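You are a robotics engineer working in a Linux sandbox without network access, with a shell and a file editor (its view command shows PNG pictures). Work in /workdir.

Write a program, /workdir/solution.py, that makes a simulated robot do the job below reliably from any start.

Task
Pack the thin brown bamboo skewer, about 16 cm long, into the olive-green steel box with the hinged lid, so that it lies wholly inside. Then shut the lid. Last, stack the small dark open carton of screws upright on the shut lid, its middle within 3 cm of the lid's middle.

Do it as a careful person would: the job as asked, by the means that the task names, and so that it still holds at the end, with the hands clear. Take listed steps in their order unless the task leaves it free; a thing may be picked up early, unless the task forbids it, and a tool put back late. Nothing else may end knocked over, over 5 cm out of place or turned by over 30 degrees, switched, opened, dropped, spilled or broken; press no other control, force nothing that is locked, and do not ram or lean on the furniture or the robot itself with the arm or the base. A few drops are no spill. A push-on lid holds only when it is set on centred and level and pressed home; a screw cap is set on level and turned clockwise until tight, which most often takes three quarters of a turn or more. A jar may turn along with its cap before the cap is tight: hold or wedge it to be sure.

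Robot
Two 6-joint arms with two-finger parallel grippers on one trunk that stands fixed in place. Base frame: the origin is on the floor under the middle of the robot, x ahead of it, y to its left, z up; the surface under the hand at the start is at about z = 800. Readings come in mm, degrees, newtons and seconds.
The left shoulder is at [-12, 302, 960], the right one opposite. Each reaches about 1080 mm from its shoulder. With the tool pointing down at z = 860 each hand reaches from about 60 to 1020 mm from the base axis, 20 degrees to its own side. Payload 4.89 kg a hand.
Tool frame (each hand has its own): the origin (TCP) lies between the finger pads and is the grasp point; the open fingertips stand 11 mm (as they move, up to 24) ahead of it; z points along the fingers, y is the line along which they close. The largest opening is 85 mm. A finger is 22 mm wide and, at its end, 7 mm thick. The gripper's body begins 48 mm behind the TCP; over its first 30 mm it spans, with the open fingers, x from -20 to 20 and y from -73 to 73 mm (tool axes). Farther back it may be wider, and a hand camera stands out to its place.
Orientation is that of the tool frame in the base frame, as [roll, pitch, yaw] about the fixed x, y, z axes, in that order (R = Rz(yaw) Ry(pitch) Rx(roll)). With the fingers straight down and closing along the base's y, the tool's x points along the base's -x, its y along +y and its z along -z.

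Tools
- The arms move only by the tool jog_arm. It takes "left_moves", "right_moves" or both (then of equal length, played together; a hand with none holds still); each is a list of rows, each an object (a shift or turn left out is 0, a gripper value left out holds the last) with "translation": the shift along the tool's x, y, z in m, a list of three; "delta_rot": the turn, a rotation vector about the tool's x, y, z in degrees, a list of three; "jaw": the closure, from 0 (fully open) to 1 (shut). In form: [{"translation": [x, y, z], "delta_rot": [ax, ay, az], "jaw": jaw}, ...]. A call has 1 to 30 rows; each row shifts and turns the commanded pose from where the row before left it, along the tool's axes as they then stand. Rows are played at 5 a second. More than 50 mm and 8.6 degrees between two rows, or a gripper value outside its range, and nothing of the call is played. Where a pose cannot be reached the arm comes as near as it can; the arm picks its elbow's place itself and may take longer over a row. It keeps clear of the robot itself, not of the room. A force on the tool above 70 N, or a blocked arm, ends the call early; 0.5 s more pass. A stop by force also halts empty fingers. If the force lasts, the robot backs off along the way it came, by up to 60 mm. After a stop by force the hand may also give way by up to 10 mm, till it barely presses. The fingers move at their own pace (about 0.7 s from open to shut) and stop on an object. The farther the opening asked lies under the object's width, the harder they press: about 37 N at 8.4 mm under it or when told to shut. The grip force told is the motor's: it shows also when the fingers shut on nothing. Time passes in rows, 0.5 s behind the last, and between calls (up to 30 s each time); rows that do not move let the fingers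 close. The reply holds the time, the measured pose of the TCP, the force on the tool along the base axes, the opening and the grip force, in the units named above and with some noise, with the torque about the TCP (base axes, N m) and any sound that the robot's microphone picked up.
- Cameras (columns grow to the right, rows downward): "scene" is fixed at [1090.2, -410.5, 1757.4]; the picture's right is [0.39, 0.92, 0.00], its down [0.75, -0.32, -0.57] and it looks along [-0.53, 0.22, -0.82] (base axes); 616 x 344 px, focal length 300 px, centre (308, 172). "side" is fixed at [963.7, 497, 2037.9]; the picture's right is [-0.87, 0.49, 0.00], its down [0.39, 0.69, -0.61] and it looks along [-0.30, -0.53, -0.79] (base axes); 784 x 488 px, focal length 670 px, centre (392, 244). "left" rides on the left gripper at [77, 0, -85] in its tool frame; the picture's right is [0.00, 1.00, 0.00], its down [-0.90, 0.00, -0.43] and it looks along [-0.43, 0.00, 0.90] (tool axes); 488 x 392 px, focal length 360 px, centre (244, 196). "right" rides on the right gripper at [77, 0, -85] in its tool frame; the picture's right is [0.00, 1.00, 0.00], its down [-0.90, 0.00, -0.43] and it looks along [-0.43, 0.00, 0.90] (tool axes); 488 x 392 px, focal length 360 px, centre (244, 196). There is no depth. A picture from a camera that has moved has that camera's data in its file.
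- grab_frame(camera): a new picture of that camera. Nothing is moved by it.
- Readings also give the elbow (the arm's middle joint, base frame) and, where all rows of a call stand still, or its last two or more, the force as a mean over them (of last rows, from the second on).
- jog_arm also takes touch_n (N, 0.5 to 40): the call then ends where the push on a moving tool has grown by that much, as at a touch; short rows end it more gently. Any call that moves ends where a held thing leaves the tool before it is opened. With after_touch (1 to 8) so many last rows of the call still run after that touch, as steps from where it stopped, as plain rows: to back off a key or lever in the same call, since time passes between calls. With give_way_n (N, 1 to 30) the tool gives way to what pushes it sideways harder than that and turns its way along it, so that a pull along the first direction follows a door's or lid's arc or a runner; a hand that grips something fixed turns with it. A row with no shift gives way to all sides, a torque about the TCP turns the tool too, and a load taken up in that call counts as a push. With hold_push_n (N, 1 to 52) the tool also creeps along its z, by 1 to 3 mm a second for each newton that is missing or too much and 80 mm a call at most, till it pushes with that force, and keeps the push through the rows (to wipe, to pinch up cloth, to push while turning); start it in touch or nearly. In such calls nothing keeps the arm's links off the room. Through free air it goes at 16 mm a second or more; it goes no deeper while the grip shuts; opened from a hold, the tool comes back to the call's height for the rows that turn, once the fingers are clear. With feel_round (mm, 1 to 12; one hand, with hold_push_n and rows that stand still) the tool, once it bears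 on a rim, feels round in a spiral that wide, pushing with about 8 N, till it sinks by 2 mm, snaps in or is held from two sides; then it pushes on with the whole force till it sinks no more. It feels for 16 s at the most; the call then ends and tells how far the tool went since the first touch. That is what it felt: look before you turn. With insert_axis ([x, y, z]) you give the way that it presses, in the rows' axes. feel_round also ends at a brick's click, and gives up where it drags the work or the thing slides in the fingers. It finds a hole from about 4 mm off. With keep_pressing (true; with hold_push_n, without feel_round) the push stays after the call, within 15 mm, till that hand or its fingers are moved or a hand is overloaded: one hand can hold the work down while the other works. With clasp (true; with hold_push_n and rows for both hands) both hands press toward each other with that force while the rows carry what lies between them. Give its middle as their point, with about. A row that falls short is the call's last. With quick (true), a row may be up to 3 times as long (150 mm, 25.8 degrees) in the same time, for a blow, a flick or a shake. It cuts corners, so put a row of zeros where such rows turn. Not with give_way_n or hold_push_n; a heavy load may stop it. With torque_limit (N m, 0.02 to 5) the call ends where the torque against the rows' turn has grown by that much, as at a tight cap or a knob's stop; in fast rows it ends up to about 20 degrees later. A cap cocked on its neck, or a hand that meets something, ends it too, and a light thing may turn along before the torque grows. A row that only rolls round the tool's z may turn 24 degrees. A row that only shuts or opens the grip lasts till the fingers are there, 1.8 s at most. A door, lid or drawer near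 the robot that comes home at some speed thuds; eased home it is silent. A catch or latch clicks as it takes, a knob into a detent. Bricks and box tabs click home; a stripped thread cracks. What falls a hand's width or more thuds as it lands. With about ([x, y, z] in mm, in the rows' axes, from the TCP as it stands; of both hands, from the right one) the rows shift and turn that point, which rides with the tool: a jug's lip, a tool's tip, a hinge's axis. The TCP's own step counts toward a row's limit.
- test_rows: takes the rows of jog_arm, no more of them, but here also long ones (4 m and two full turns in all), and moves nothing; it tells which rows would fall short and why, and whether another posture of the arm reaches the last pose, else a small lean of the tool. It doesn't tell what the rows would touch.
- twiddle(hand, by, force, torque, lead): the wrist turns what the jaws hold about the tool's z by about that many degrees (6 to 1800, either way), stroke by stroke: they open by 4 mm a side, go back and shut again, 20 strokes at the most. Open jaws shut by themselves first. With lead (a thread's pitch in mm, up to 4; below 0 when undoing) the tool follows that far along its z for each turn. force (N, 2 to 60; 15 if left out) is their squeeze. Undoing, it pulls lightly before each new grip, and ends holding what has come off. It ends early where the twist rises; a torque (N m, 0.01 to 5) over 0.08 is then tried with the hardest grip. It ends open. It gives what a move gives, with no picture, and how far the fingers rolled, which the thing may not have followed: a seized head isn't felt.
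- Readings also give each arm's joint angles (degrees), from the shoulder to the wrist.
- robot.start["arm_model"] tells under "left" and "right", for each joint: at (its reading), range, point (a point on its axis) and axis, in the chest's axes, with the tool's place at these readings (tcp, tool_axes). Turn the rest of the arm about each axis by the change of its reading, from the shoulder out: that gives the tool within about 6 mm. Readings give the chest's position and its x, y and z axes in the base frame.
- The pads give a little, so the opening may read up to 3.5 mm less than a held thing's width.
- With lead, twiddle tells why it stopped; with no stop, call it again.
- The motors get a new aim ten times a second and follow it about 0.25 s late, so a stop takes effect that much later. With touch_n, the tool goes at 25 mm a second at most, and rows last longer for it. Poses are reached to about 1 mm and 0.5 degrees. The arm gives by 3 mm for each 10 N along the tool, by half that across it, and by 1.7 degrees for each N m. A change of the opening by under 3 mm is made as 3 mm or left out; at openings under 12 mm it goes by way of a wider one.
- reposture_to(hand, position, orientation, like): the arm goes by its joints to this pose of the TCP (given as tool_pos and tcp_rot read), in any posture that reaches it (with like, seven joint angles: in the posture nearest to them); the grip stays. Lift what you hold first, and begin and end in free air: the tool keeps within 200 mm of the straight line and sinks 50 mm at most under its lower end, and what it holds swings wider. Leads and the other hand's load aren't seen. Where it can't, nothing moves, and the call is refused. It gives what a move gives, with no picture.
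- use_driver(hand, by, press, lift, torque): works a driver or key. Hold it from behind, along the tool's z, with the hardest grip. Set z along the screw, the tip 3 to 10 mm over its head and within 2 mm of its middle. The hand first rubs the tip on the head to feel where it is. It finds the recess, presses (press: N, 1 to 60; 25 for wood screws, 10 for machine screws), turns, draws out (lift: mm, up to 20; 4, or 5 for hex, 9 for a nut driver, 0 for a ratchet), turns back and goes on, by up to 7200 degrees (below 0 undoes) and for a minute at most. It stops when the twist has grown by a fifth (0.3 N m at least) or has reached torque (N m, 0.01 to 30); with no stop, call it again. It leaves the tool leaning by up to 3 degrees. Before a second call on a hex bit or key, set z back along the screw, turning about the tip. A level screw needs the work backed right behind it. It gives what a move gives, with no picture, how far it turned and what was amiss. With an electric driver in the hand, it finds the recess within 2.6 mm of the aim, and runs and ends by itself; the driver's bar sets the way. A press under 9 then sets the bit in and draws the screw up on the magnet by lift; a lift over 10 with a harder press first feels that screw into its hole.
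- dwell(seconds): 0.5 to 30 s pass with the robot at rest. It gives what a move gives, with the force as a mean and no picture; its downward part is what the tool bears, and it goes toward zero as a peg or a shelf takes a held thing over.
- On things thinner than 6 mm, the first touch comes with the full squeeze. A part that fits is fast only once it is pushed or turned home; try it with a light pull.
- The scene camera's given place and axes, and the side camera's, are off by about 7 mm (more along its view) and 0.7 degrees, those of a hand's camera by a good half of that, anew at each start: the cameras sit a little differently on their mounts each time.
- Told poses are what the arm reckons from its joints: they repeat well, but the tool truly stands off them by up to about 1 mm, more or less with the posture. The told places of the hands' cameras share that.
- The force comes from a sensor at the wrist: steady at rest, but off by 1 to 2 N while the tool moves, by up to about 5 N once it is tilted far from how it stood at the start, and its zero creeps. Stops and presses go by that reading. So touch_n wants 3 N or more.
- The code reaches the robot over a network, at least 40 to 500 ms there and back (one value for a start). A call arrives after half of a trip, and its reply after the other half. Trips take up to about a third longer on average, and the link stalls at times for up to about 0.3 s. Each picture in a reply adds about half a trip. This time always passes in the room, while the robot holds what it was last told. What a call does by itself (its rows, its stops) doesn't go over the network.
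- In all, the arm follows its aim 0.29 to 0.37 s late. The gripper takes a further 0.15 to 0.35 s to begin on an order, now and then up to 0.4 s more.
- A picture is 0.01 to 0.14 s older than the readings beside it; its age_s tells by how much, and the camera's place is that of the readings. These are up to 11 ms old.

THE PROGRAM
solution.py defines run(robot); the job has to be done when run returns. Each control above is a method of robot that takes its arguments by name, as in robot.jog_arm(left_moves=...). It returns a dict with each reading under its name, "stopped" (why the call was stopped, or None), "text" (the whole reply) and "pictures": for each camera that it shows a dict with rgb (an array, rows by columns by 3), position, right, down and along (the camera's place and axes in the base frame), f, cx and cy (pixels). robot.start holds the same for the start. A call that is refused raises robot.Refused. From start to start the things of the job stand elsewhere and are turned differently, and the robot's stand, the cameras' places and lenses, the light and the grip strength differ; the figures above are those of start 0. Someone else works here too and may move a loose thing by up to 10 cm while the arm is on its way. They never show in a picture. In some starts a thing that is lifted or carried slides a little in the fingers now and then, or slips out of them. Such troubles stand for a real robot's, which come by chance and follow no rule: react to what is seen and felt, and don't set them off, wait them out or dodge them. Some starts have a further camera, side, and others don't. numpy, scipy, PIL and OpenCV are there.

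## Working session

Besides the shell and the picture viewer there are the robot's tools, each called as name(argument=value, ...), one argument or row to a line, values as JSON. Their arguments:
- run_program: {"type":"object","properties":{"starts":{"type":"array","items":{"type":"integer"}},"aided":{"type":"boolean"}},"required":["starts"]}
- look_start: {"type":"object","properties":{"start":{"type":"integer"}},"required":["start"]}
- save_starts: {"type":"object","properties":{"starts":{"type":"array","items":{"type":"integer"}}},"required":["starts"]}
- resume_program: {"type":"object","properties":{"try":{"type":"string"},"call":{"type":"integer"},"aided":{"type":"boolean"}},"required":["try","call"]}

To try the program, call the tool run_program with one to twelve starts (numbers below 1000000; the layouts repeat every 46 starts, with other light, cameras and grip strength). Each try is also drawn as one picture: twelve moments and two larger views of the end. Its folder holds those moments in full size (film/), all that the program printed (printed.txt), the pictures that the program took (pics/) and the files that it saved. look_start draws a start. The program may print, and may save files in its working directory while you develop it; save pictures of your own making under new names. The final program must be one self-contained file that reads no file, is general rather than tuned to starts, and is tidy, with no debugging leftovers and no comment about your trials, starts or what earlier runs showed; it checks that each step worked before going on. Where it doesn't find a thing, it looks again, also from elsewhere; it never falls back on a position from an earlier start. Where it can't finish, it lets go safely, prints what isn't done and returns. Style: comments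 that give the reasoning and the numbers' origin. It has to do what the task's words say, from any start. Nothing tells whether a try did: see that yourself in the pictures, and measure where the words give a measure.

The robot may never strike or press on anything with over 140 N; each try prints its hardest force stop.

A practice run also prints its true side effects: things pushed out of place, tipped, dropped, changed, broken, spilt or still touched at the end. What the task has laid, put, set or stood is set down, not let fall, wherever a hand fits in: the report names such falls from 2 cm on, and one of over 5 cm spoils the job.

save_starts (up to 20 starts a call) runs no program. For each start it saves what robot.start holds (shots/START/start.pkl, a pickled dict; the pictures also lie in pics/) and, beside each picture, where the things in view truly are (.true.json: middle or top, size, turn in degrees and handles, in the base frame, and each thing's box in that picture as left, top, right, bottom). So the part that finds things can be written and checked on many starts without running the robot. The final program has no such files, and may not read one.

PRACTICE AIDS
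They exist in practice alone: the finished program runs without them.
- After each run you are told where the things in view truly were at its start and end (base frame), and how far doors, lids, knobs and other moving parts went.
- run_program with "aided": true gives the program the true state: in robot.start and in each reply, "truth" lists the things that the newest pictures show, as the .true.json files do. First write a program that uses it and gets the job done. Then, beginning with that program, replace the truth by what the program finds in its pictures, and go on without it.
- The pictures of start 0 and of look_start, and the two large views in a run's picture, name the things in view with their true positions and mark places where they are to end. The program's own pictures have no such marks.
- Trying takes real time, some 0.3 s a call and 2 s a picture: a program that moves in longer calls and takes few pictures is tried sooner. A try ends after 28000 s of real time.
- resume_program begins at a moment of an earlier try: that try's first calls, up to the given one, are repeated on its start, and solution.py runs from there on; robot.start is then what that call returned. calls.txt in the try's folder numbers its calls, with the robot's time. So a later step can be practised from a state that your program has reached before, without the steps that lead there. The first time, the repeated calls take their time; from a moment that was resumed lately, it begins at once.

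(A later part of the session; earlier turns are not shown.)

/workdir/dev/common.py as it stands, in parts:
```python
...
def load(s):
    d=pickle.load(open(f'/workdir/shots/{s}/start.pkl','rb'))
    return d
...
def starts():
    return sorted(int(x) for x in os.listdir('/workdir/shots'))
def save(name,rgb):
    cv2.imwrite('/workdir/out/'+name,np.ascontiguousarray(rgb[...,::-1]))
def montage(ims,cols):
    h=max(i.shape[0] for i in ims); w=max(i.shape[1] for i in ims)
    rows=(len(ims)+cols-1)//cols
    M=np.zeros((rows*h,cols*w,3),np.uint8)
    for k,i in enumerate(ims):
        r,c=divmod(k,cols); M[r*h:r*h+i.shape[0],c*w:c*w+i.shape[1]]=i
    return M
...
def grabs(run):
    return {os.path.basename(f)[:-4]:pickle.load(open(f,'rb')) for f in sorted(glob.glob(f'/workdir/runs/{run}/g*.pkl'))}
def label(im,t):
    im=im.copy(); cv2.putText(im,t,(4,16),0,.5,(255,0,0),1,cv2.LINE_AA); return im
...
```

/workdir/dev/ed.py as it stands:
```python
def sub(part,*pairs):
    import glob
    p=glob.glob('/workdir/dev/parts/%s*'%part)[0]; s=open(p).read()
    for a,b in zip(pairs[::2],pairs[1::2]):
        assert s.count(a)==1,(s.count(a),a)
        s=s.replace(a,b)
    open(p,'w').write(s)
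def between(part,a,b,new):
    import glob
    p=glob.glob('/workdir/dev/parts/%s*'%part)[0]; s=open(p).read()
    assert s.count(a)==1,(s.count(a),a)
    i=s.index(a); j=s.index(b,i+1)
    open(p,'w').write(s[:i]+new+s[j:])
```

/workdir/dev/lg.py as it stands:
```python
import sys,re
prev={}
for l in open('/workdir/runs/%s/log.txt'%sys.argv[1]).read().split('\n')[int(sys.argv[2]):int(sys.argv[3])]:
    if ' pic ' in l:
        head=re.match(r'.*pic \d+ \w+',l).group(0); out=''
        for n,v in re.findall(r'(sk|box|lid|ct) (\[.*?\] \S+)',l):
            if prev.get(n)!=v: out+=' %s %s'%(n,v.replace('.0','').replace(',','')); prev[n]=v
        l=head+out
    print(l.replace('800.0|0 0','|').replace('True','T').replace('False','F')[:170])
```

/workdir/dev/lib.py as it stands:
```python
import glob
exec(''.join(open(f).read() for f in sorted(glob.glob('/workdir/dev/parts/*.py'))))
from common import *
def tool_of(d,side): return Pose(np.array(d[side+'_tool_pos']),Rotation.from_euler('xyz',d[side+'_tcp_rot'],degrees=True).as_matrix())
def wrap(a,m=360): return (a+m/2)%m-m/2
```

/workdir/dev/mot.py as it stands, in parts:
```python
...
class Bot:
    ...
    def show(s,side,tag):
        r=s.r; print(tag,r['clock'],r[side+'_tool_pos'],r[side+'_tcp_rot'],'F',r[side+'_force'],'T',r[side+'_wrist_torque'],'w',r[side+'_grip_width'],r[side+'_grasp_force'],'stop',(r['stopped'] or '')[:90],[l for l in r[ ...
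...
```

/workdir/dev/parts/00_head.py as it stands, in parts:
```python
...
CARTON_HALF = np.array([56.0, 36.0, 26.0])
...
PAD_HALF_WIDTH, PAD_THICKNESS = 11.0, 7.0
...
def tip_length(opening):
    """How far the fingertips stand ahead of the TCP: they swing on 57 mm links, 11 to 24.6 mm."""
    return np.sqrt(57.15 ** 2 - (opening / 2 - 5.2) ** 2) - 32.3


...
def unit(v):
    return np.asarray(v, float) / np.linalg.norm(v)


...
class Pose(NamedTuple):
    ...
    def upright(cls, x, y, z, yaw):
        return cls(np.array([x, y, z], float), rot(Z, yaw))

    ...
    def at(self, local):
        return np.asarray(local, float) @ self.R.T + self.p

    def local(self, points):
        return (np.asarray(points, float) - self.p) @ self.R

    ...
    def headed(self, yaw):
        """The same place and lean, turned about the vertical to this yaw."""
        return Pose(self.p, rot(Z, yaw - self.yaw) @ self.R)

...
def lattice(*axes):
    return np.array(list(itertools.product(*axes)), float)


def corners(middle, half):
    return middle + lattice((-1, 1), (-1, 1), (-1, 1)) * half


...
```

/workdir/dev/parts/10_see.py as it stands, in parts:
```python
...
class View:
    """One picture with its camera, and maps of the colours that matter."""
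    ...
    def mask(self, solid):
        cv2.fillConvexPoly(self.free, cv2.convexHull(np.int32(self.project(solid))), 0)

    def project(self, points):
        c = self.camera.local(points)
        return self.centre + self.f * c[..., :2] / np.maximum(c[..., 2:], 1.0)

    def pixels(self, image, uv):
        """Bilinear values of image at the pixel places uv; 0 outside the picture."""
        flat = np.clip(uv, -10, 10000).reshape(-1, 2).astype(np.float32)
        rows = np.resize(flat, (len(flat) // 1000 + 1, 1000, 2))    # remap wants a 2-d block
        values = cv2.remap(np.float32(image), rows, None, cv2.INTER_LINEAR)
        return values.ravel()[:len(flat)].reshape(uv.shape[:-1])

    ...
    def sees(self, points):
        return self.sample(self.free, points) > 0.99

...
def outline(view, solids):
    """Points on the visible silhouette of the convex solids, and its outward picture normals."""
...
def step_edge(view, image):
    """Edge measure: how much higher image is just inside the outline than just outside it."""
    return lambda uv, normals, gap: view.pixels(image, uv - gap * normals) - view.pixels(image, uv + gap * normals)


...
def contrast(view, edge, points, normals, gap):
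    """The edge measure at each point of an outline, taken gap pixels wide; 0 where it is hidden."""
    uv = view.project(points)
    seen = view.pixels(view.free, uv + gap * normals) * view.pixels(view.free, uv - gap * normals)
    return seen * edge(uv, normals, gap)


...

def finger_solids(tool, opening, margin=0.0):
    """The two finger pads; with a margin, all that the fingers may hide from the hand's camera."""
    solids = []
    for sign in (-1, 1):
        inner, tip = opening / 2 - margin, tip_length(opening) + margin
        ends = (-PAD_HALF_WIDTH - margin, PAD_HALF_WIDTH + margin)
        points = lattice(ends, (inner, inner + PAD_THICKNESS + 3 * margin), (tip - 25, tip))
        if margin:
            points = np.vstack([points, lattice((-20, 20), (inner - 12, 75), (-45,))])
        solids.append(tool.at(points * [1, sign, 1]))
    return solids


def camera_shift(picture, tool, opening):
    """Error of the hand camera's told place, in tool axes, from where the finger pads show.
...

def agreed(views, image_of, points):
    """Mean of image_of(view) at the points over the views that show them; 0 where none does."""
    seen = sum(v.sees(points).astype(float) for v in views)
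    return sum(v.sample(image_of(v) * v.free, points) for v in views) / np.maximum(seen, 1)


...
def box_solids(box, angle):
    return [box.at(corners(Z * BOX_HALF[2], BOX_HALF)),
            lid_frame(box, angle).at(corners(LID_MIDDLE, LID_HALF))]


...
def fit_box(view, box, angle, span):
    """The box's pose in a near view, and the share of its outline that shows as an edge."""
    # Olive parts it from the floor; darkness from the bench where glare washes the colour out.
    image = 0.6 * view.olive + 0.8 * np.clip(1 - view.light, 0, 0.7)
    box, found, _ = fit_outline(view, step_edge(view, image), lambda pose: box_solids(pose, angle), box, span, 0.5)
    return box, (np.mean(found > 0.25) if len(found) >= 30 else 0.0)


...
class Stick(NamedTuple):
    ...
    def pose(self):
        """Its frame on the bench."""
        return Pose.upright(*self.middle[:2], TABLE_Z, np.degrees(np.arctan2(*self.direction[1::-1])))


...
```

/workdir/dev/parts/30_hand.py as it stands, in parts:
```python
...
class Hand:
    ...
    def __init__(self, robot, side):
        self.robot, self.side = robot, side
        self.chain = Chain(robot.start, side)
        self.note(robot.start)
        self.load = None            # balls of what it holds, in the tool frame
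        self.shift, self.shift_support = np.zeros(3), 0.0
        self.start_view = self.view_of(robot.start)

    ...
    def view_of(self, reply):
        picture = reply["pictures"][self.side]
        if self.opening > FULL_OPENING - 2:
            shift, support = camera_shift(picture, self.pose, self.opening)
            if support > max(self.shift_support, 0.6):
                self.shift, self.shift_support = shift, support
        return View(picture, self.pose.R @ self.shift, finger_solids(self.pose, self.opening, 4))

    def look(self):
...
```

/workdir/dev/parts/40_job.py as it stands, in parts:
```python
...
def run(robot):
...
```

```bash
cd /workdir/dev; python3 lg.py 013_start4 0 200; echo; python3 lg.py 013_start20 0 200; echo;  python3 lg.py 013_start43 0 200 | tail -22
```

```text
7.2   pic 0 left sk [896 -34 802] -51 box [527 446 842] 93 lid [444 442 949] 105 ct [530 -146 826] -90
7.2 box (527.9 447.4 | 92.8) 0.94 105.00
12.3   pic 1 left
12.3 sticks [[(899.7 -34.9 | -50.6) 148 [T T]]]
12.3 take left (863.5 9.1 824.8|180 0 129.4) (57.0 0.0 24.8|180 0 0.0)
17.8   pic 2 left
17.8 last [[(889.8 -25.3 | -50.6) 130.00 [T F]]]
27.6 width 4.10
37.5   pic 3 left sk [528 450 1045] -87
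37.5 held (57.0 0.0 24.8|180 0 0.0)
37.5 refit (529.0 445.8 | 93.2) 0.83
54.4 touch (525.1 504.2 829.3|180 -0 93.2) (525.8 502.7 828.8|180 0 93.2)
64.5   pic 4 left sk [529 451 806] -87 box [528 446 842] 93 lid [445 442 949] 105
64.5 sticks [[(529.8 447.6 | 93.3) 154 [T T]]]
66.8   pic 5 left
66.8 box (529.5 446.2 | 92.4) 0.88 105.00
66.8 swing left [1 30 0 0]
73.7   pic 6 left
73.7 box (529.6 447.9 | 92.5) 0.92 105.00
73.7 swing left [-1 30 0 -15]
79.0   pic 7 left
79.0 refit (528.0 446.4 | 92.1) 0.96
85.8 width 8.10 [0.  0.9 2.3]
98.8 swung (568.4 444.5 929.6|180 15 -88.2) (568.1 444.3 932.0|180 15 -87.9) [-1.4  1.5  2.4]
106.6   pic 8 left sk [529 450 806] -87 box [528 446 842] 92 lid [531 446 890] -0
106.6 box (526.2 445.1 | 91.9) 0.77 0.00
120.1   pic 9 left
120.1 carton (529.1 -147.6 | 90.0) 0.96
120.1 refit (526.2 445.1 | 91.9) 0.00
120.1 take left (529.1 -147.6 830.0|180 0 90.0) (0.0 0.0 30.0|180 0 0.0)
126.3   pic 10 left
126.3 last (530.2 -146.3 | 89.8) 0.66
135.0 width 71.90
144.1   pic 11 left ct [509 481 1017] -88
144.1 held (0.0 0.0 30.0|180 0 0.0)
144.1 refit (527.0 445.3 | 92.2) 0.96
154.5 touch (510.7 445.2 920.8|-180 0 92.2) (510.0 444.6 921.0|180 0 92.2)
161.0   pic 12 left ct [511 446 917] -88
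161.0 carton (510.8 444.4 891.0|0 0 92.4) 0.79
161.0 refit (527.0 445.7 | 91.8) 0.99
166.4 cpu 3.79


6.7   pic 0 right sk [946 -84 802] -51 box [635 -91 842] -118 lid [709 -130 949] 105 ct [631 -304 826] -90
6.7 box (634.6 -93.6 | -117.4) 0.93 105.00
8.9   pic 1 right
8.9 sticks []
10.2   pic 2 right
10.2 sticks []
12.3   pic 3 right
12.3 sticks [[(952.6 -91.2 | -50.3) 143 [T T]]]
15.4   pic 4 right
15.4 relay (560.0 80.0 | 60.0)
15.4 take left (917.1 -48.6 826.4|180 -18 -50.3) (-55.5 0.0 26.4|180 -18 0.0)
30.1   pic 5 left
30.1 last [[(942.0 -76.6 | -50.3) 130.00 [T F]]]
39.5 width 4.20
50.0    !! [heard: thud] stopped in row 28 (left hand): the held thing left the tool; the commanded pose is now the measured one
53.6   pic 6 left sk [552 78 802] 159
53.6 box (634.2 -90.6 | -117.2) 0.88 105.00
62.9   pic 7 left
62.9 sticks [[(548.6 78.7 | -21.0) 147 [T T]]]
62.9 take left (495.4 99.1 824.8|-180 0 159.0) (57.0 0.0 24.8|180 0 0.0)
70.8   pic 8 left
70.8 last [[(548.3 79.4 | -20.9) 148.00 [T F]]]
78.6 width 4.20
85.8   pic 9 left sk [636 -90 1041] -117
85.8 held (57.0 0.0 24.8|180 0 0.0)
85.8 refit (634.1 -89.9 | -116.9) 0.80
95.5 touch (608.6 -141.5 828.6|-180 -0 -116.9) (608.3 -140.7 828.8|-180 0 -116.9)
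111.9   pic 10 left sk [635 -89 806] -117 lid [708 -130 949] 105
111.9 sticks [[(633.7 -90.4 | 63.1) 154 [T T]]]
113.6   pic 11 left
113.6 box (634.5 -91.2 | -117.4) 0.78 105.00
113.6 swing right [1 30 0 -15]
127.6   pic 12 right
127.6 refit (635.7 -92.4 | -117.3) 0.63
134.1 width 8.00 [-2.6  2.3  4.1]
146.5 swung (598.0 -77.8 929.1|-179 15 -116.9) (598.5 -77.3 932.0|-180 15 -117.3) [-0.9  0.4  1.9]
151.7   pic 13 right sk [635 -91 806] -117 box [635 -93 842] -117 lid [633 -92 890] -0
151.7 box (640.2 -94.5 | -117.0) 0.97 0.00
154.6   pic 14 right
154.6 carton (633.0 -305.1 | 90.3) 1.00
154.6 refit (636.7 -90.6 | -117.5) 0.86
154.6 take right (633.0 -305.1 830.0|180 0 90.3) (0.0 0.0 30.0|180 0 0.0)
161.7   pic 15 right
161.7 last (630.0 -304.6 | 89.9) 0.79
169.1 width 71.80
178.3   pic 16 right ct [635 -130 1012] 62
178.3 held (0.0 0.0 30.0|180 0 0.0)
178.3 refit (640.9 -93.9 | -117.1) 0.95
186.1 touch (656.3 -101.5 926.2|-180 0 -117.1) (656.1 -101.6 921.0|-180 0 -117.1)
191.7   pic 17 right ct [656 -102 917] 63
191.7 carton (660.3 -102.2 891.0|0 0 63.8) 0.87
191.7 refit (640.4 -94.6 | -116.9) 0.76
196.3 cpu 5.39


138.2 box (439.8 116.9 | 90.8) 0.91 0.00
141.5   pic 13 left
141.5 carton (559.5 73.0 | 89.6) 0.91
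141.5 refit (438.7 114.3 | 90.5) 0.79
144.6   pic 14 left
144.6 nudge left (560.1 159.0 838.0|180 0 -0.4) (559.6 84.0 838.0|180 0 -0.4)
168.0   pic 15 left ct [563 17 826] -90
168.0 carton (563.4 16.1 | -89.4) 0.96
168.0 refit (444.5 113.6 | 91.2) 0.96
168.0 take right (563.6 -3.9 830.0|180 12 -89.4) (20.0 0.0 30.0|180 12 0.0)
186.0   pic 16 right
186.0 last (564.0 19.2 | -90.9) 0.52
195.3 width 72.40
206.5   pic 17 right sk [443 108 806] 89 box [442 114 842] 90 lid [444 114 890] -0 ct [427 157 1016] 92
206.5 held (20.0 0.0 30.0|180 12 0.0)
206.5 refit (441.0 113.7 | 90.6) 0.76
216.8 touch (424.7 132.7 921.4|180 12 90.6) (423.8 133.6 921.0|180 12 90.6)
223.9   pic 18 right ct [425 114 917] 92
223.9 carton (426.7 116.2 891.0|0 0 91.8) 0.92
223.9 refit (440.5 115.4 | 90.4) 1.00
230.2 cpu 6.54
```

View /workdir/runs/013_start43/film.png

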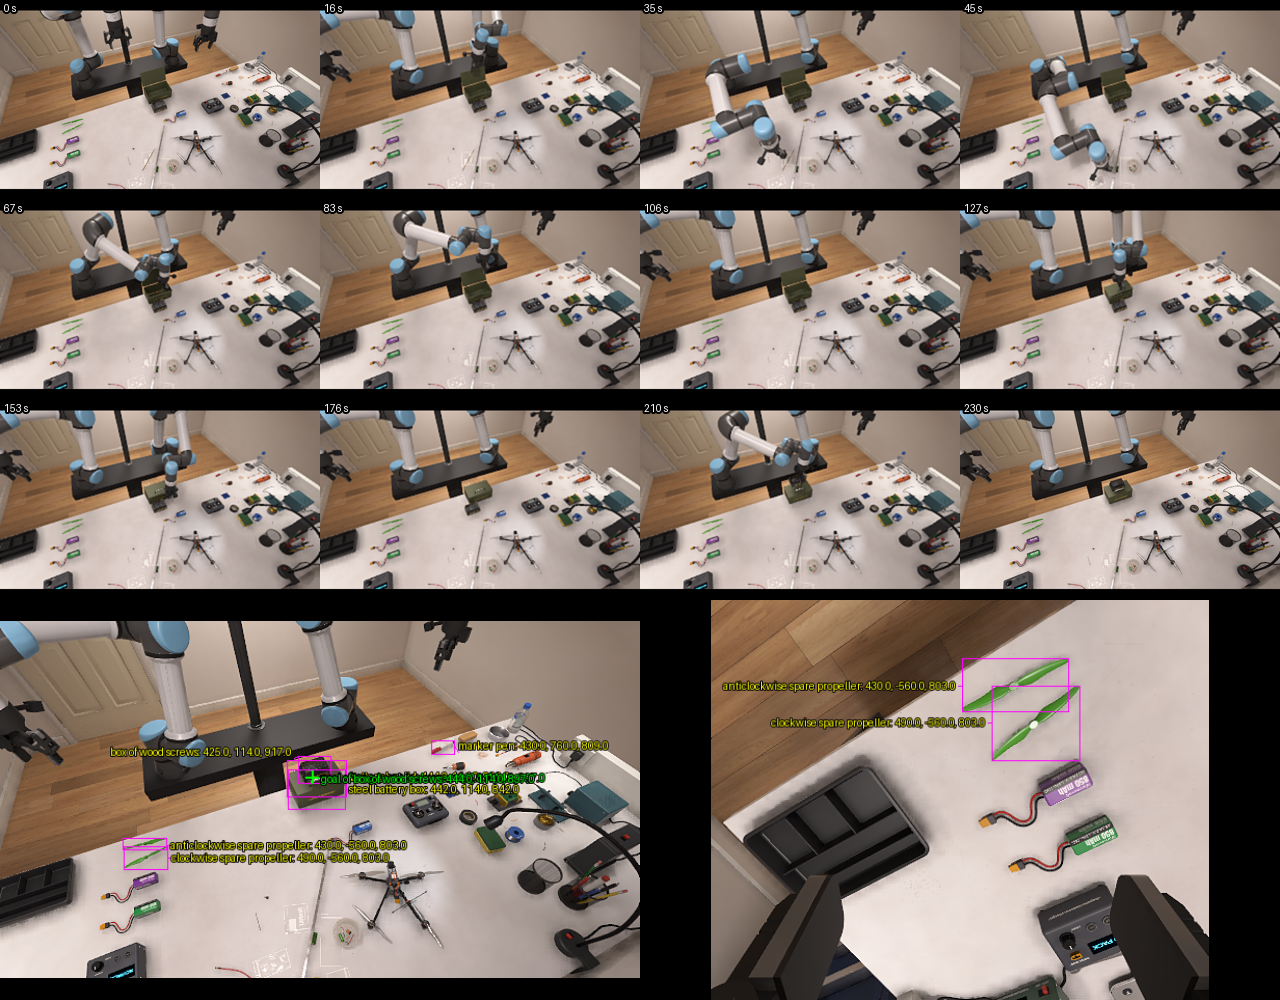

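```bash
cd /workdir/dev; python3 lg.py 013_start3 0 200 | tail -22; cat > ov2.py <<'EOF'
from lib import *
import sys
def mkview(run,k):
    G=grabs(run); s=int(run.split('start')[1])
    side=k.split('_')[1]
    best=(np.zeros(3),0)
    for kk,d in G.items():
        if kk>k: break
        if kk.endswith(side) and d[side+'_grip_width']>83:
            sh,su=camera_shift(d['pictures'][side],tool_of(d,side),d[side+'_grip_width'])
            if su>max(best[1],.6): best=(sh,su)
    d=G[k]; tool=tool_of(d,side)
    return d,tool,View(d['pictures'][side],tool.R@best[0],finger_solids(tool,d[side+'_grip_width'],4)),best
def last_truth(run,k,name):
    t=None
    for kk,d in grabs(run).items():
        for x in d.get('truth',[]):
            if x['name']==name and (kk<=k or t is None): t=x
    return t
if __name__=='__main__':
  ims=[]
  for a in sys.argv[1:]:
    if '_' in a: run=a; G=grabs(a); continue
    k=[k for k in G if int(k[1:].split('_')[0])==int(a)][0]
    d,tool,v,best=mkview(run,k); print(k,best)
    t=last_truth(run,k,'steel battery box'); l=last_truth(run,k,'battery box lid')
    box=Pose.upright(*t['centre'][:2],800,t['yaw']); ang=l['now']
    im=cv2.resize(list(d['pictures'].values())[0]['rgb'],None,fx=1.5,fy=1.5,interpolation=cv2.INTER_CUBIC)
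    f,su=fit_box(v,box,ang,10)
    for b,c in ((box,(255,0,0)),(f,(0,0,255))):
        for uv in v.project(outline(v,box_solids(b,ang))[0]): cv2.circle(im,tuple(np.int32((uv+.5)*1.5)),1,c,-1)
    print(box.local(f.p).round(1),su)
    ims.append(label(im,run[4:]+k))
  save('m.png',montage(ims,min(2,len(ims))))
EOF
python3 ov2.py 013_start20 12 13 16 17
```

```text
147.1   pic 13 left sk [554 212 806] -174 box [550 210 842] 6 lid [551 208 890] -0
147.1 box (548.5 212.8 | 6.2) 1.00 0.00
150.1   pic 14 left
150.1 carton (300.8 262.7 | -8.6) 0.00
157.0   pic 15 right
157.0 carton (908.3 -505.5 | 178.7) 0.18
161.2   pic 16 right
161.2 carton (491.2 -96.9 | 91.0) 0.83
161.2 refit (548.5 212.8 | 6.2) 0.00
161.2 take right (491.2 -96.9 830.0|180 0 91.0) (0.0 0.0 30.0|180 0 0.0)
166.4   pic 17 right
166.4 last (490.6 -95.2 | 89.8) 0.82
174.9 width 72.00
188.5   pic 18 right ct [583 235 1016] -174
188.5 held (1.5 0.0 30.0|180 0 0.0)
188.5 refit (548.9 215.4 | 6.2) 0.99
196.7 touch (548.0 233.1 921.7|180 -0 6.1) (548.5 232.5 921.0|180 0 6.2)
202.2   pic 19 right ct [549 233 917] -174
202.2 carton (548.5 236.5 891.0|0 0 6.4) 0.93
202.2 refit (551.4 215.9 | 6.3) 0.77
210.4 cpu 4.97

g12_right (array([0.63, 0.8 , 0.46]), np.float64(0.8518518518518519))
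[1.3 1.3 0. ] 0.625
g13_right (array([0.63, 0.8 , 0.46]), np.float64(0.8518518518518519))
[-0.9  5.3  0. ] 0.9657142857142857
g16_right (array([0.01, 0.7 , 1.16]), np.float64(0.8703703703703703))
[-1.9  5.7  0. ] 0.44881889763779526
g17_right (array([0.01, 0.7 , 1.16]), np.float64(0.8703703703703703))
[-1.   5.5  0. ] 0.7595628415300546
```

View /workdir/out/m.png

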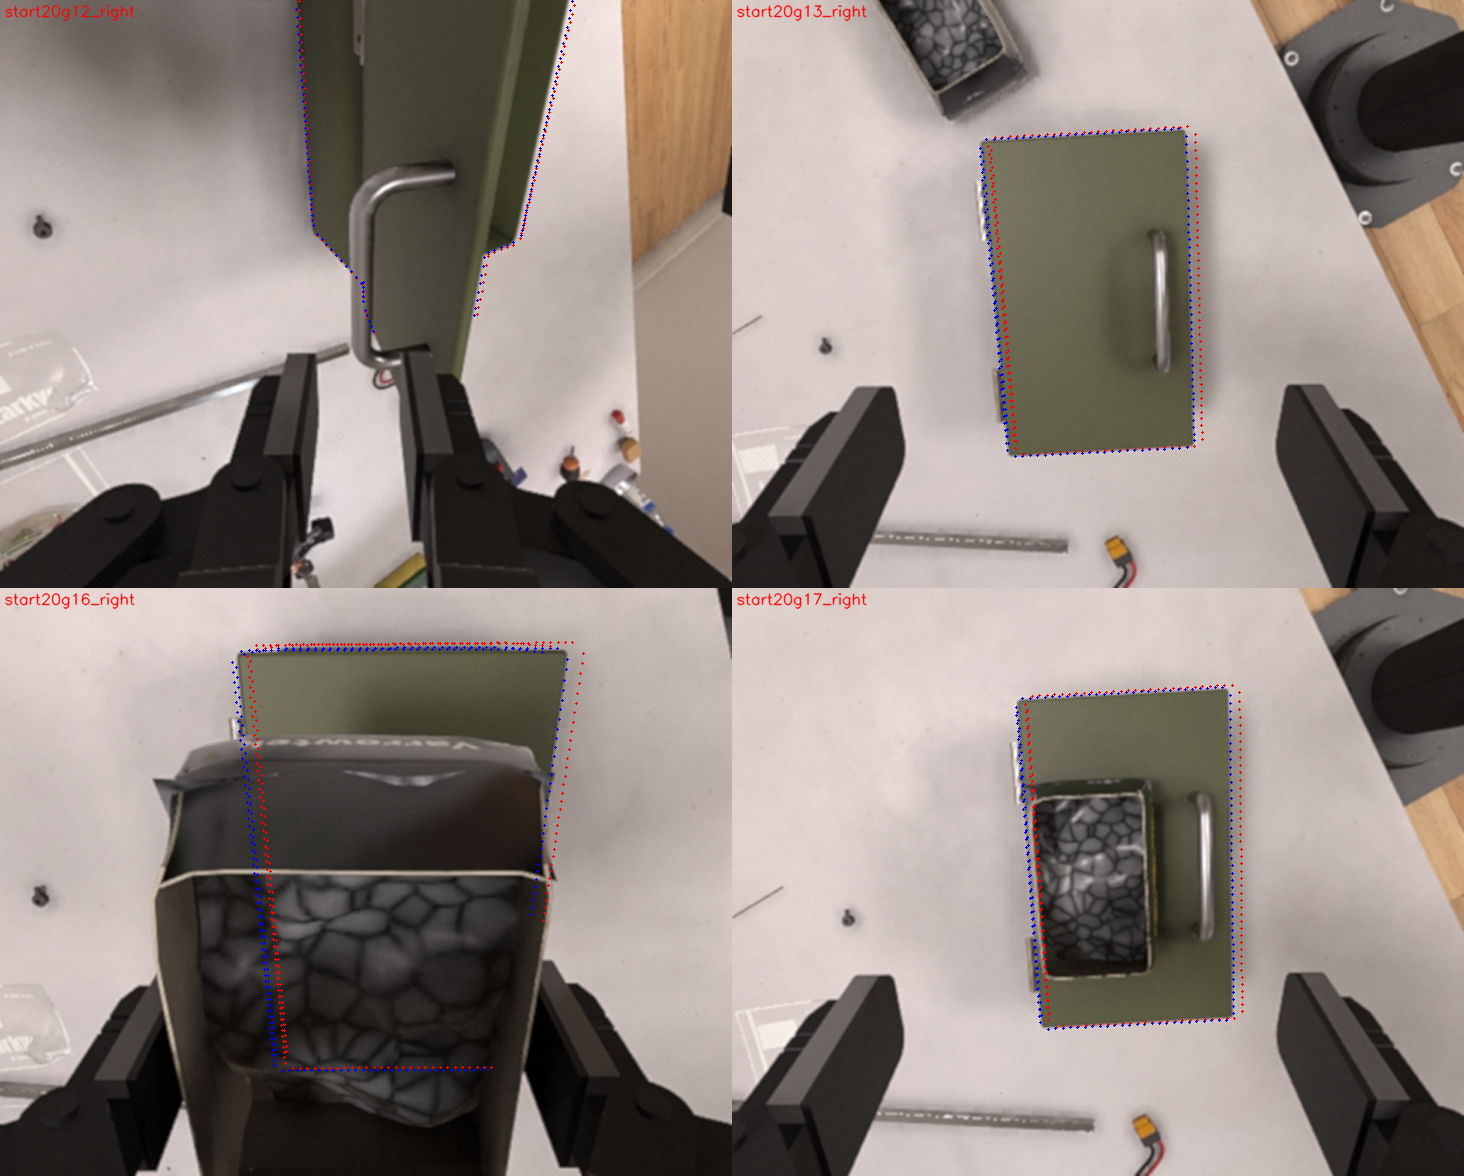

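```bash
cd /workdir/dev; cat > q.py <<'EOF'
from ov2 import *
ims=[]
for run,k in (('013_start20','g13_right'),('013_start3','g16_right')):
    d,tool,v,best=mkview(run,k); side='right'; pic=d['pictures'][side]
    sh,su=camera_shift(pic,tool,d[side+'_grip_width']); print(sh,su,best,d[side+'_grip_width'],pic['cx'],pic['cy'],pic['f'],tool.local(pic['position']), (tool.R.T@np.column_stack([pic[k] for k in ("right","down","along")])).round(3))
    v=View(pic,tool.R@sh)
    im=cv2.resize(pic['rgb'],None,fx=3,fy=3,interpolation=cv2.INTER_CUBIC)
    im=np.uint8(255*(im/255.)**0.6)
    for s in finger_solids(tool,d[side+'_grip_width']):
        for uv in v.project(s): cv2.circle(im,tuple(np.int32((uv+.5)*3)),2,(255,0,0),-1)
    ims.append(im[720:])
save('m.png',montage(ims,1))
EOF
python3 q.py
```

```text
[1.33 2.03 1.16] 0.8518518518518519 (array([0.63, 0.8 , 0.46]), np.float64(0.8518518518518519)) 85.1 244.0 196.0 359.9 [ 75.76108439  -0.47572385 -86.47283839] [[ 0.001 -0.903 -0.429]
 [ 1.     0.001  0.   ]
 [-0.    -0.429  0.903]]
[-2.02  0.8   2.3 ] 0.8888888888888888 (array([-2.02,  0.8 ,  2.3 ]), np.float64(0.8888888888888888)) 85.2 244.0 196.0 359.9 [ 78.39168156   0.42099521 -86.37000072] [[ 0.002 -0.903 -0.43 ]
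 [ 1.     0.002  0.001]
 [-0.    -0.43   0.903]]
```

View /workdir/out/m.png

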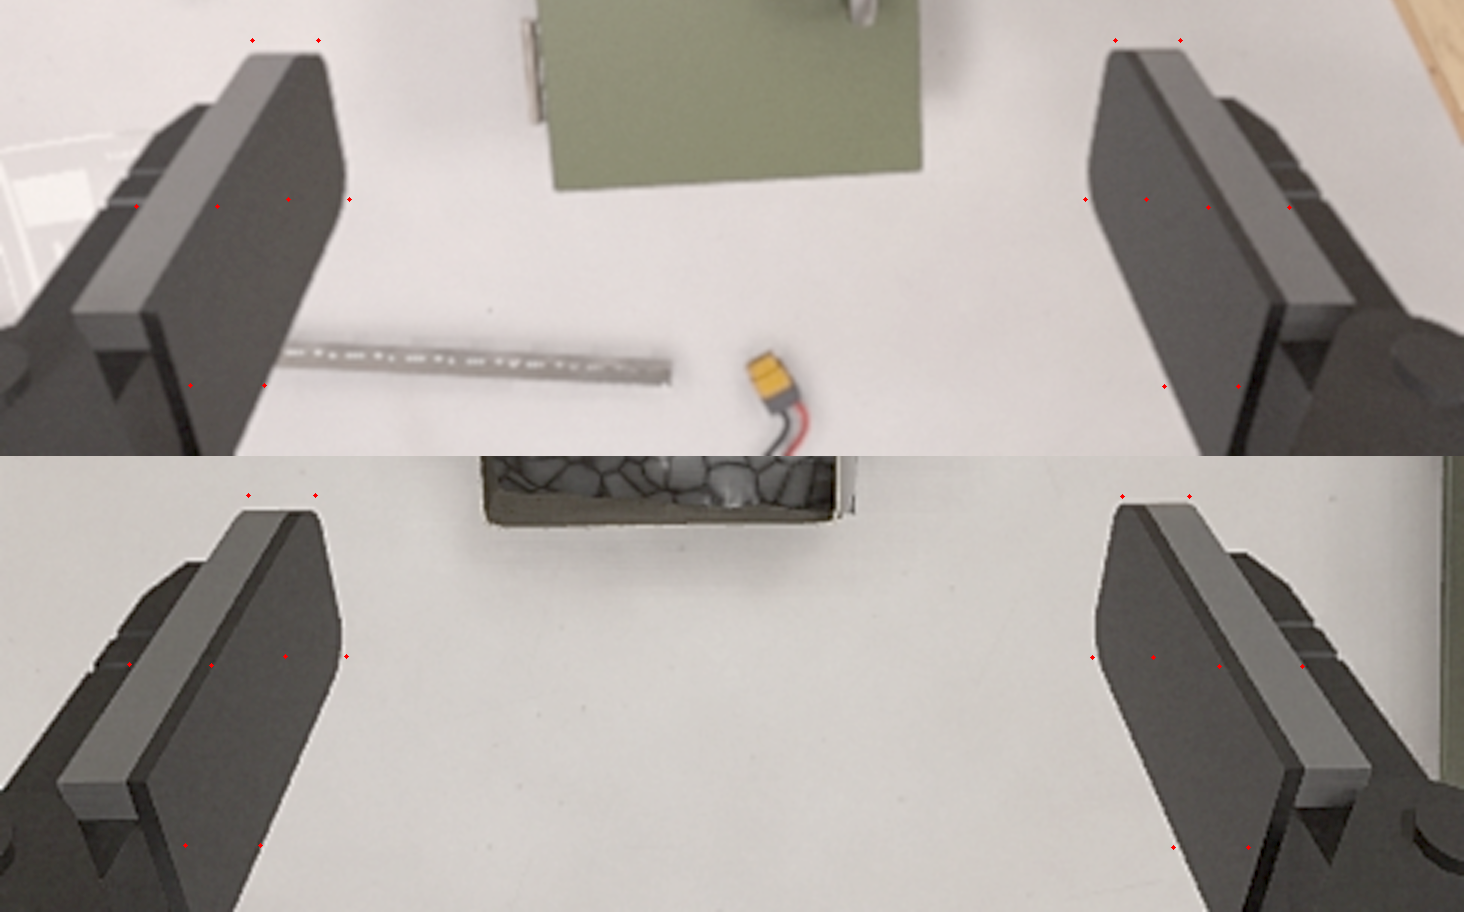

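```bash
cd /workdir/dev; cat > q.py <<'EOF'
from lib import *
# residuals (px along the outward normal) of nominal pad edges in all start pictures
def edges(op):
    tip=tip_length(op); h=op/2; E={}
    for s in (-1,1):
        E['top',s]=np.linspace((11,s*(h+1.5),tip),(11,s*(h+5.5),tip),5)
        E['tipin',s]=np.linspace((8,s*h,tip),(-8,s*h,tip),9)
        E['farin',s]=np.linspace((-11,s*h,tip-4),(-11,s*h,tip-28),13)
        E['outer',s]=np.linspace((11,s*(h+7),tip-2),(11,s*(h+7),tip-7),5)
    return E
res={}
for s in starts():
    d=load(s)
    for side in ('left','right'):
        tool=tool_of(d,side); v=View(d['pictures'][side]); op=d[side+'_grip_width']
        for k,P in edges(op).items():
            uv=v.project(tool.at(P)); t=unit(uv[-1]-uv[0]); n=np.array([t[1],-t[0]])
            c=v.project(tool.at([0,k[1]*(op/2+3.5),0])); n*=np.sign(n@(uv.mean(0)-c))
            o=np.arange(-22,22,.1)
            prof=np.median(v.pixels(v.light,uv[:,None]+(o[:,None]+1)*n)-v.pixels(v.light,uv[:,None]+(o[:,None]-1)*n),0)
            res.setdefault(k,[]).append((o[prof.argmax()],prof.max()))
for k,r in res.items():
    r=np.array(r); ok=r[:,1]>0.15
    print(k,ok.sum(),'mean %.2f sd %.2f'%(r[ok,0].mean(),r[ok,0].std()))
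for e in ('top','tipin','farin','outer'):
    a,b=np.array(res[e,-1]),np.array(res[e,1]); ok=(a[:,1]>.15)&(b[:,1]>.15)
    print(e,'sum/2 %.2f sd %.2f  diff/2 %.2f sd %.2f'%((a+b)[ok,0].mean()/2,(a+b)[ok,0].std()/2,(a-b)[ok,0].mean()/2,(a-b)[ok,0].std()/2))
print(tip_length(85.2))
print(np.array([tool_of(load(s),side).local(load(s)['pictures'][side]['position']) for s in starts() for side in ('left','right')]).std(0))
EOF
python3 q.py
```

```text
('top', -1) 86 mean -8.29 sd 8.41
('tipin', -1) 107 mean -3.77 sd 8.51
('farin', -1) 112 mean -1.01 sd 8.40
('outer', -1) 95 mean -5.56 sd 9.81
('top', 1) 89 mean -6.57 sd 7.96
('tipin', 1) 104 mean -1.95 sd 10.23
('farin', 1) 112 mean -1.10 sd 8.77
('outer', 1) 88 mean -6.85 sd 7.95
top sum/2 -7.37 sd 7.76  diff/2 -0.14 sd 3.30
tipin sum/2 -3.06 sd 5.79  diff/2 -1.22 sd 7.42
farin sum/2 -1.11 sd 4.18  diff/2 -0.11 sd 7.40
outer sum/2 -5.20 sd 6.86  diff/2 1.59 sd 5.44
10.912989945154223
[0.64293759 0.57999385 0.44141793]
```

```bash
cd /workdir/dev; cat > e6.py <<'EOF'
from ed import *
between('10','def finger_solids(','def agreed(','''def finger_solids(tool, opening):
    """All that the two fingers may hide from the hand's camera, with 4 mm to spare."""
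    inner, tip = opening / 2 - 4, tip_length(opening) + 4
    pad = lattice((-PAD_HALF_WIDTH - 4, PAD_HALF_WIDTH + 4), (inner, inner + PAD_THICKNESS + 12), (tip - 25, tip))
    finger = np.vstack([pad, lattice((-20, 20), (inner - 12, 75), (-45,))])
    return [tool.at(finger * [1, sign, 1]) for sign in (-1, 1)]


def camera_shift(picture, tool, opening):
    """Error of the hand camera's told place, in tool axes, from where the open finger pads show.

    The mount is off by some 4 mm, as much as the play of the grasps. Returns the shift and the
    share of the pads' outline that was found.
    """
    view = View(picture)
    # Three edges of each pad stand out against the background: across the tip, along the tip and
    # down the far side. The tip is rounded, so it shows about 2 mm short.
    half, tip = opening / 2, tip_length(opening) - 2
    edges = [((9.5, half + 1.5, tip), (9.5, half + 5.5, tip), 10), ((7, half, tip), (-7, half, tip), 10),
             ((-PAD_HALF_WIDTH, half, tip - 3), (-PAD_HALF_WIDTH, half, tip - 26), 14)]
    points, normals = [], []
    for (a, b, count), mirror in itertools.product(edges, ([1, -1, 1], [1, 1, 1])):
        points.append(tool.at(np.linspace(a, b, count) * mirror))
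        (u0, v0), (u1, v1) = view.project(points[-1][[0, -1]])
        normals.append(np.tile(unit([v1 - v0, u0 - u1]) * np.sign(b[1] - a[1] or -1) * mirror[1], (count, 1)))
    points, normals = np.vstack(points), np.vstack(normals)
    edge, shift = step_edge(view, -view.light), np.zeros(3)
    # While the steps are coarse, any clear edge counts in full; the last ones climb to its steepest place.
    for step, reach, enough in ((1.5, 7, 0.25), (0.7, 2, 0.25), (0.35, 3, 1.0), (0.17, 3, 1.0)):
        ticks = np.arange(-reach, reach + 1) * step
        shifts = shift + lattice(ticks, ticks, ticks)
        found = contrast(view, edge, points - (shifts @ tool.R.T)[:, None], normals, 1 + 2 * step)
        best = np.clip(found, -0.1, enough).mean(1).argmax()
        shift = shifts[best]
    return shift, np.mean(found[best] > 0.1)


''')
sub('30',"finger_solids(self.pose, self.opening, 4)","finger_solids(self.pose, self.opening)")
EOF
python3 e6.py; sed -i 's/_grip_width'"'"'\],4)/_grip_width'"'"'])/' ov2.py; cat > q.py <<'EOF'
from lib import *
S=[]
for s in starts():
    d=load(s)
    for side in ('left','right'):
        sh,su=camera_shift(d['pictures'][side],tool_of(d,side),d[side+'_grip_width']); S.append([*sh,su])
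S=np.array(S); ok=S[:,3]>.6; print(ok.mean(),S[ok].mean(0),S[ok].std(0), np.percentile(S[:,3],[5,25,50,75]))
for run in ('013_start20','013_start3','013_start4','013_start43'):
  for side in ('left','right'):
    print(run,side,end=' ')
    for k,d in grabs(run).items():
        if k.endswith(side) and d[side+'_grip_width']>83:
            sh,su=camera_shift(d['pictures'][side],tool_of(d,side),d[side+'_grip_width']); print('%.1f %.1f %.1f (%.2f) |'%(*sh,su),end=' ')
    print()
EOF
python3 q.py
```

```text
0.975 [-1.71367521e-01  7.69230769e-04  9.27094017e-01  8.82478632e-01] [3.18298438 2.68067511 4.57723054 0.10267141] [0.64632353 0.82352941 0.89705882 0.97058824]
013_start20 left 2.1 -1.5 -7.9 (1.00) | 1.7 -1.0 -7.1 (0.57) | 2.6 -1.3 -7.2 (1.00) | 2.4 -1.0 -7.3 (1.00) | 2.1 -1.0 -6.9 (0.96) | 2.0 -1.3 -7.0 (1.00) | 
013_start20 right 0.3 0.9 -0.9 (0.66) | -9.7 5.3 8.9 (0.38) | -9.2 4.8 7.7 (0.34) | 1.4 1.0 -1.7 (0.79) | 0.2 0.6 -1.3 (0.60) | 1.3 2.0 -1.4 (1.00) | 1.0 2.0 -1.5 (0.71) | -0.3 0.7 -1.4 (0.94) | 0.5 1.7 -0.8 (1.00) | 
013_start3 left -1.3 -2.2 4.8 (0.76) | -2.0 -2.2 4.8 (0.85) | 1.3 -1.0 1.9 (0.74) | -1.1 -2.0 4.7 (0.97) | -2.5 -1.9 5.3 (0.91) | -1.9 -1.9 4.6 (1.00) | -1.7 -1.9 4.2 (0.85) | -1.9 -1.7 3.9 (0.71) | -1.9 -1.9 4.1 (0.74) | -1.7 -1.9 4.1 (0.72) | -1.9 -2.1 4.7 (1.00) | -2.2 -2.0 4.7 (0.71) | 
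013_start3 right 2.7 -1.3 -5.3 (0.59) | -2.4 0.5 0.9 (0.84) | -1.2 2.6 -0.1 (0.85) | -0.3 1.5 0.7 (0.87) | 
013_start4 left -1.5 -2.5 4.7 (0.82) | -1.2 -2.8 4.5 (0.84) | -1.1 -3.4 4.5 (1.00) | -1.0 -2.8 4.5 (0.63) | -2.0 -2.6 5.1 (0.76) | -1.6 -2.8 4.8 (0.82) | -1.6 -2.8 4.0 (0.79) | -1.5 -2.6 4.2 (1.00) | -1.6 -2.8 4.0 (1.00) | -2.2 -2.4 5.7 (0.72) | 
013_start4 right 
013_start43 left 4.6 4.8 -1.4 (1.00) | 4.4 5.5 -2.7 (0.69) | 12.8 1.5 -11.9 (0.50) | 5.2 5.2 -2.0 (0.97) | 4.7 5.0 -2.3 (0.85) | 4.2 5.2 -2.1 (0.87) | 4.9 4.8 -2.1 (1.00) | 4.9 5.2 -1.9 (0.71) | 
013_start43 right -0.4 -4.5 5.1 (0.71) | -1.7 -6.2 -2.7 (0.47) | -1.0 -6.3 6.0 (0.97) | -0.6 -6.3 5.8 (0.97) | 9.2 -2.1 -6.5 (0.35) | 0.9 -7.7 2.8 (0.54) | 0.6 -4.7 6.3 (0.68) | -0.5 -6.0 5.7 (0.97) | 
```

```bash
cd /workdir/dev; cat > e7.py <<'EOF'
from ed import *
sub('30',"""        self.shift, self.shift_support = np.zeros(3), 0.0
""","""        self.shifts, self.weights = [np.zeros(3)], [0.01]      # estimates of the camera's mounting error
""",
"""            if support > max(self.shift_support, 0.6):
                self.shift, self.shift_support = shift, support
        return View(picture, self.pose.R @ self.shift, finger_solids(self.pose, self.opening))
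""","""            self.shifts.append(shift)
            self.weights.append(support ** 10)      # pads seen against something dark hardly count
        shift = np.average(self.shifts, axis=0, weights=self.weights)
        return View(picture, self.pose.R @ shift, finger_solids(self.pose, self.opening))
""")
EOF
python3 e7.py; cat > st.py <<'EOF'
from lib import *
import sys
def views(run):
    s=int(run.split('start')[1]); S={k:([np.zeros(3)],[.01]) for k in('left','right')}; T={}
    G=grabs(run)
    for k,d in G.items():
        for x in d.get('truth',[]): T.setdefault(x['name'],x)
    for k,d in G.items():
        side=k.split('_')[1]; tool=tool_of(d,side); op=d[side+'_grip_width']
        for x in d.get('truth',[]): T[x['name']]=x
        if op>83:
            sh,su=camera_shift(d['pictures'][side],tool,op); S[side][0].append(sh); S[side][1].append(su**10)
        sh=np.average(S[side][0],axis=0,weights=S[side][1])
        yield k,d,tool,op,View(d['pictures'][side],tool.R@sh,finger_solids(tool,op)),dict(T)
if __name__=='__main__':
  E={}
  for run in sys.argv[1:]:
    for k,d,tool,op,v,T in views(run):
        t=T['steel battery box']; box=Pose.upright(*t['centre'][:2],800,t['yaw']); ang=round(T['battery box lid']['now'])
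        if 60<op<80:
            c=T['box of wood screws']; v.mask(Pose.upright(*(np.array(c['centre'])-26*Z),c['yaw']).at(corners(Z*26,CARTON_HALF+1)))
        elif not v.sees(box.p+60*Z) and op>80: continue
        f,su=fit_box(v,box,ang,10)
        if su>.55:
            kind=('open' if ang else 'shut')+('far' if op>80 else 'strip' if op>60 else 'near')
            E.setdefault(kind,[]).append([*box.local(f.p)[:2],wrap(f.yaw-box.yaw),su,*((f.p-box.p)@tool.headed(tool.yaw).R)[:2]])
  for k,e in E.items(): e=np.array(e); print(k,len(e),'mean',e.mean(0).round(2),'sd',e.std(0).round(2),'max',abs(e).max(0).round(1))
EOF
python3 st.py 013_start{20,3,4,43} 009_start27 008_start2
```

```text
openfar 34 mean [ 0.26 -0.72  0.13  0.94 -0.39  0.4 ] sd [1.6  1.74 0.51 0.06 1.62 1.74] max [4.9 4.6 1.3 1.  3.5 4.4]
opennear 10 mean [-1.01 -1.13 -0.18  0.93 -0.8   0.57] sd [1.19 1.39 0.55 0.06 1.34 1.51] max [3.8 4.3 1.2 1.  3.8 3.8]
shutfar 17 mean [ 0.24  2.68 -0.3   0.87 -0.61 -1.81] sd [0.97 1.7  0.43 0.1  1.37 2.31] max [2.5 5.4 1.  1.  2.9 5.6]
shutstrip 4 mean [-0.81  3.09  0.13  0.94 -0.8  -3.09] sd [0.39 1.42 0.23 0.09 0.41 1.42] max [1.3 4.6 0.5 1.  1.4 4.6]
```

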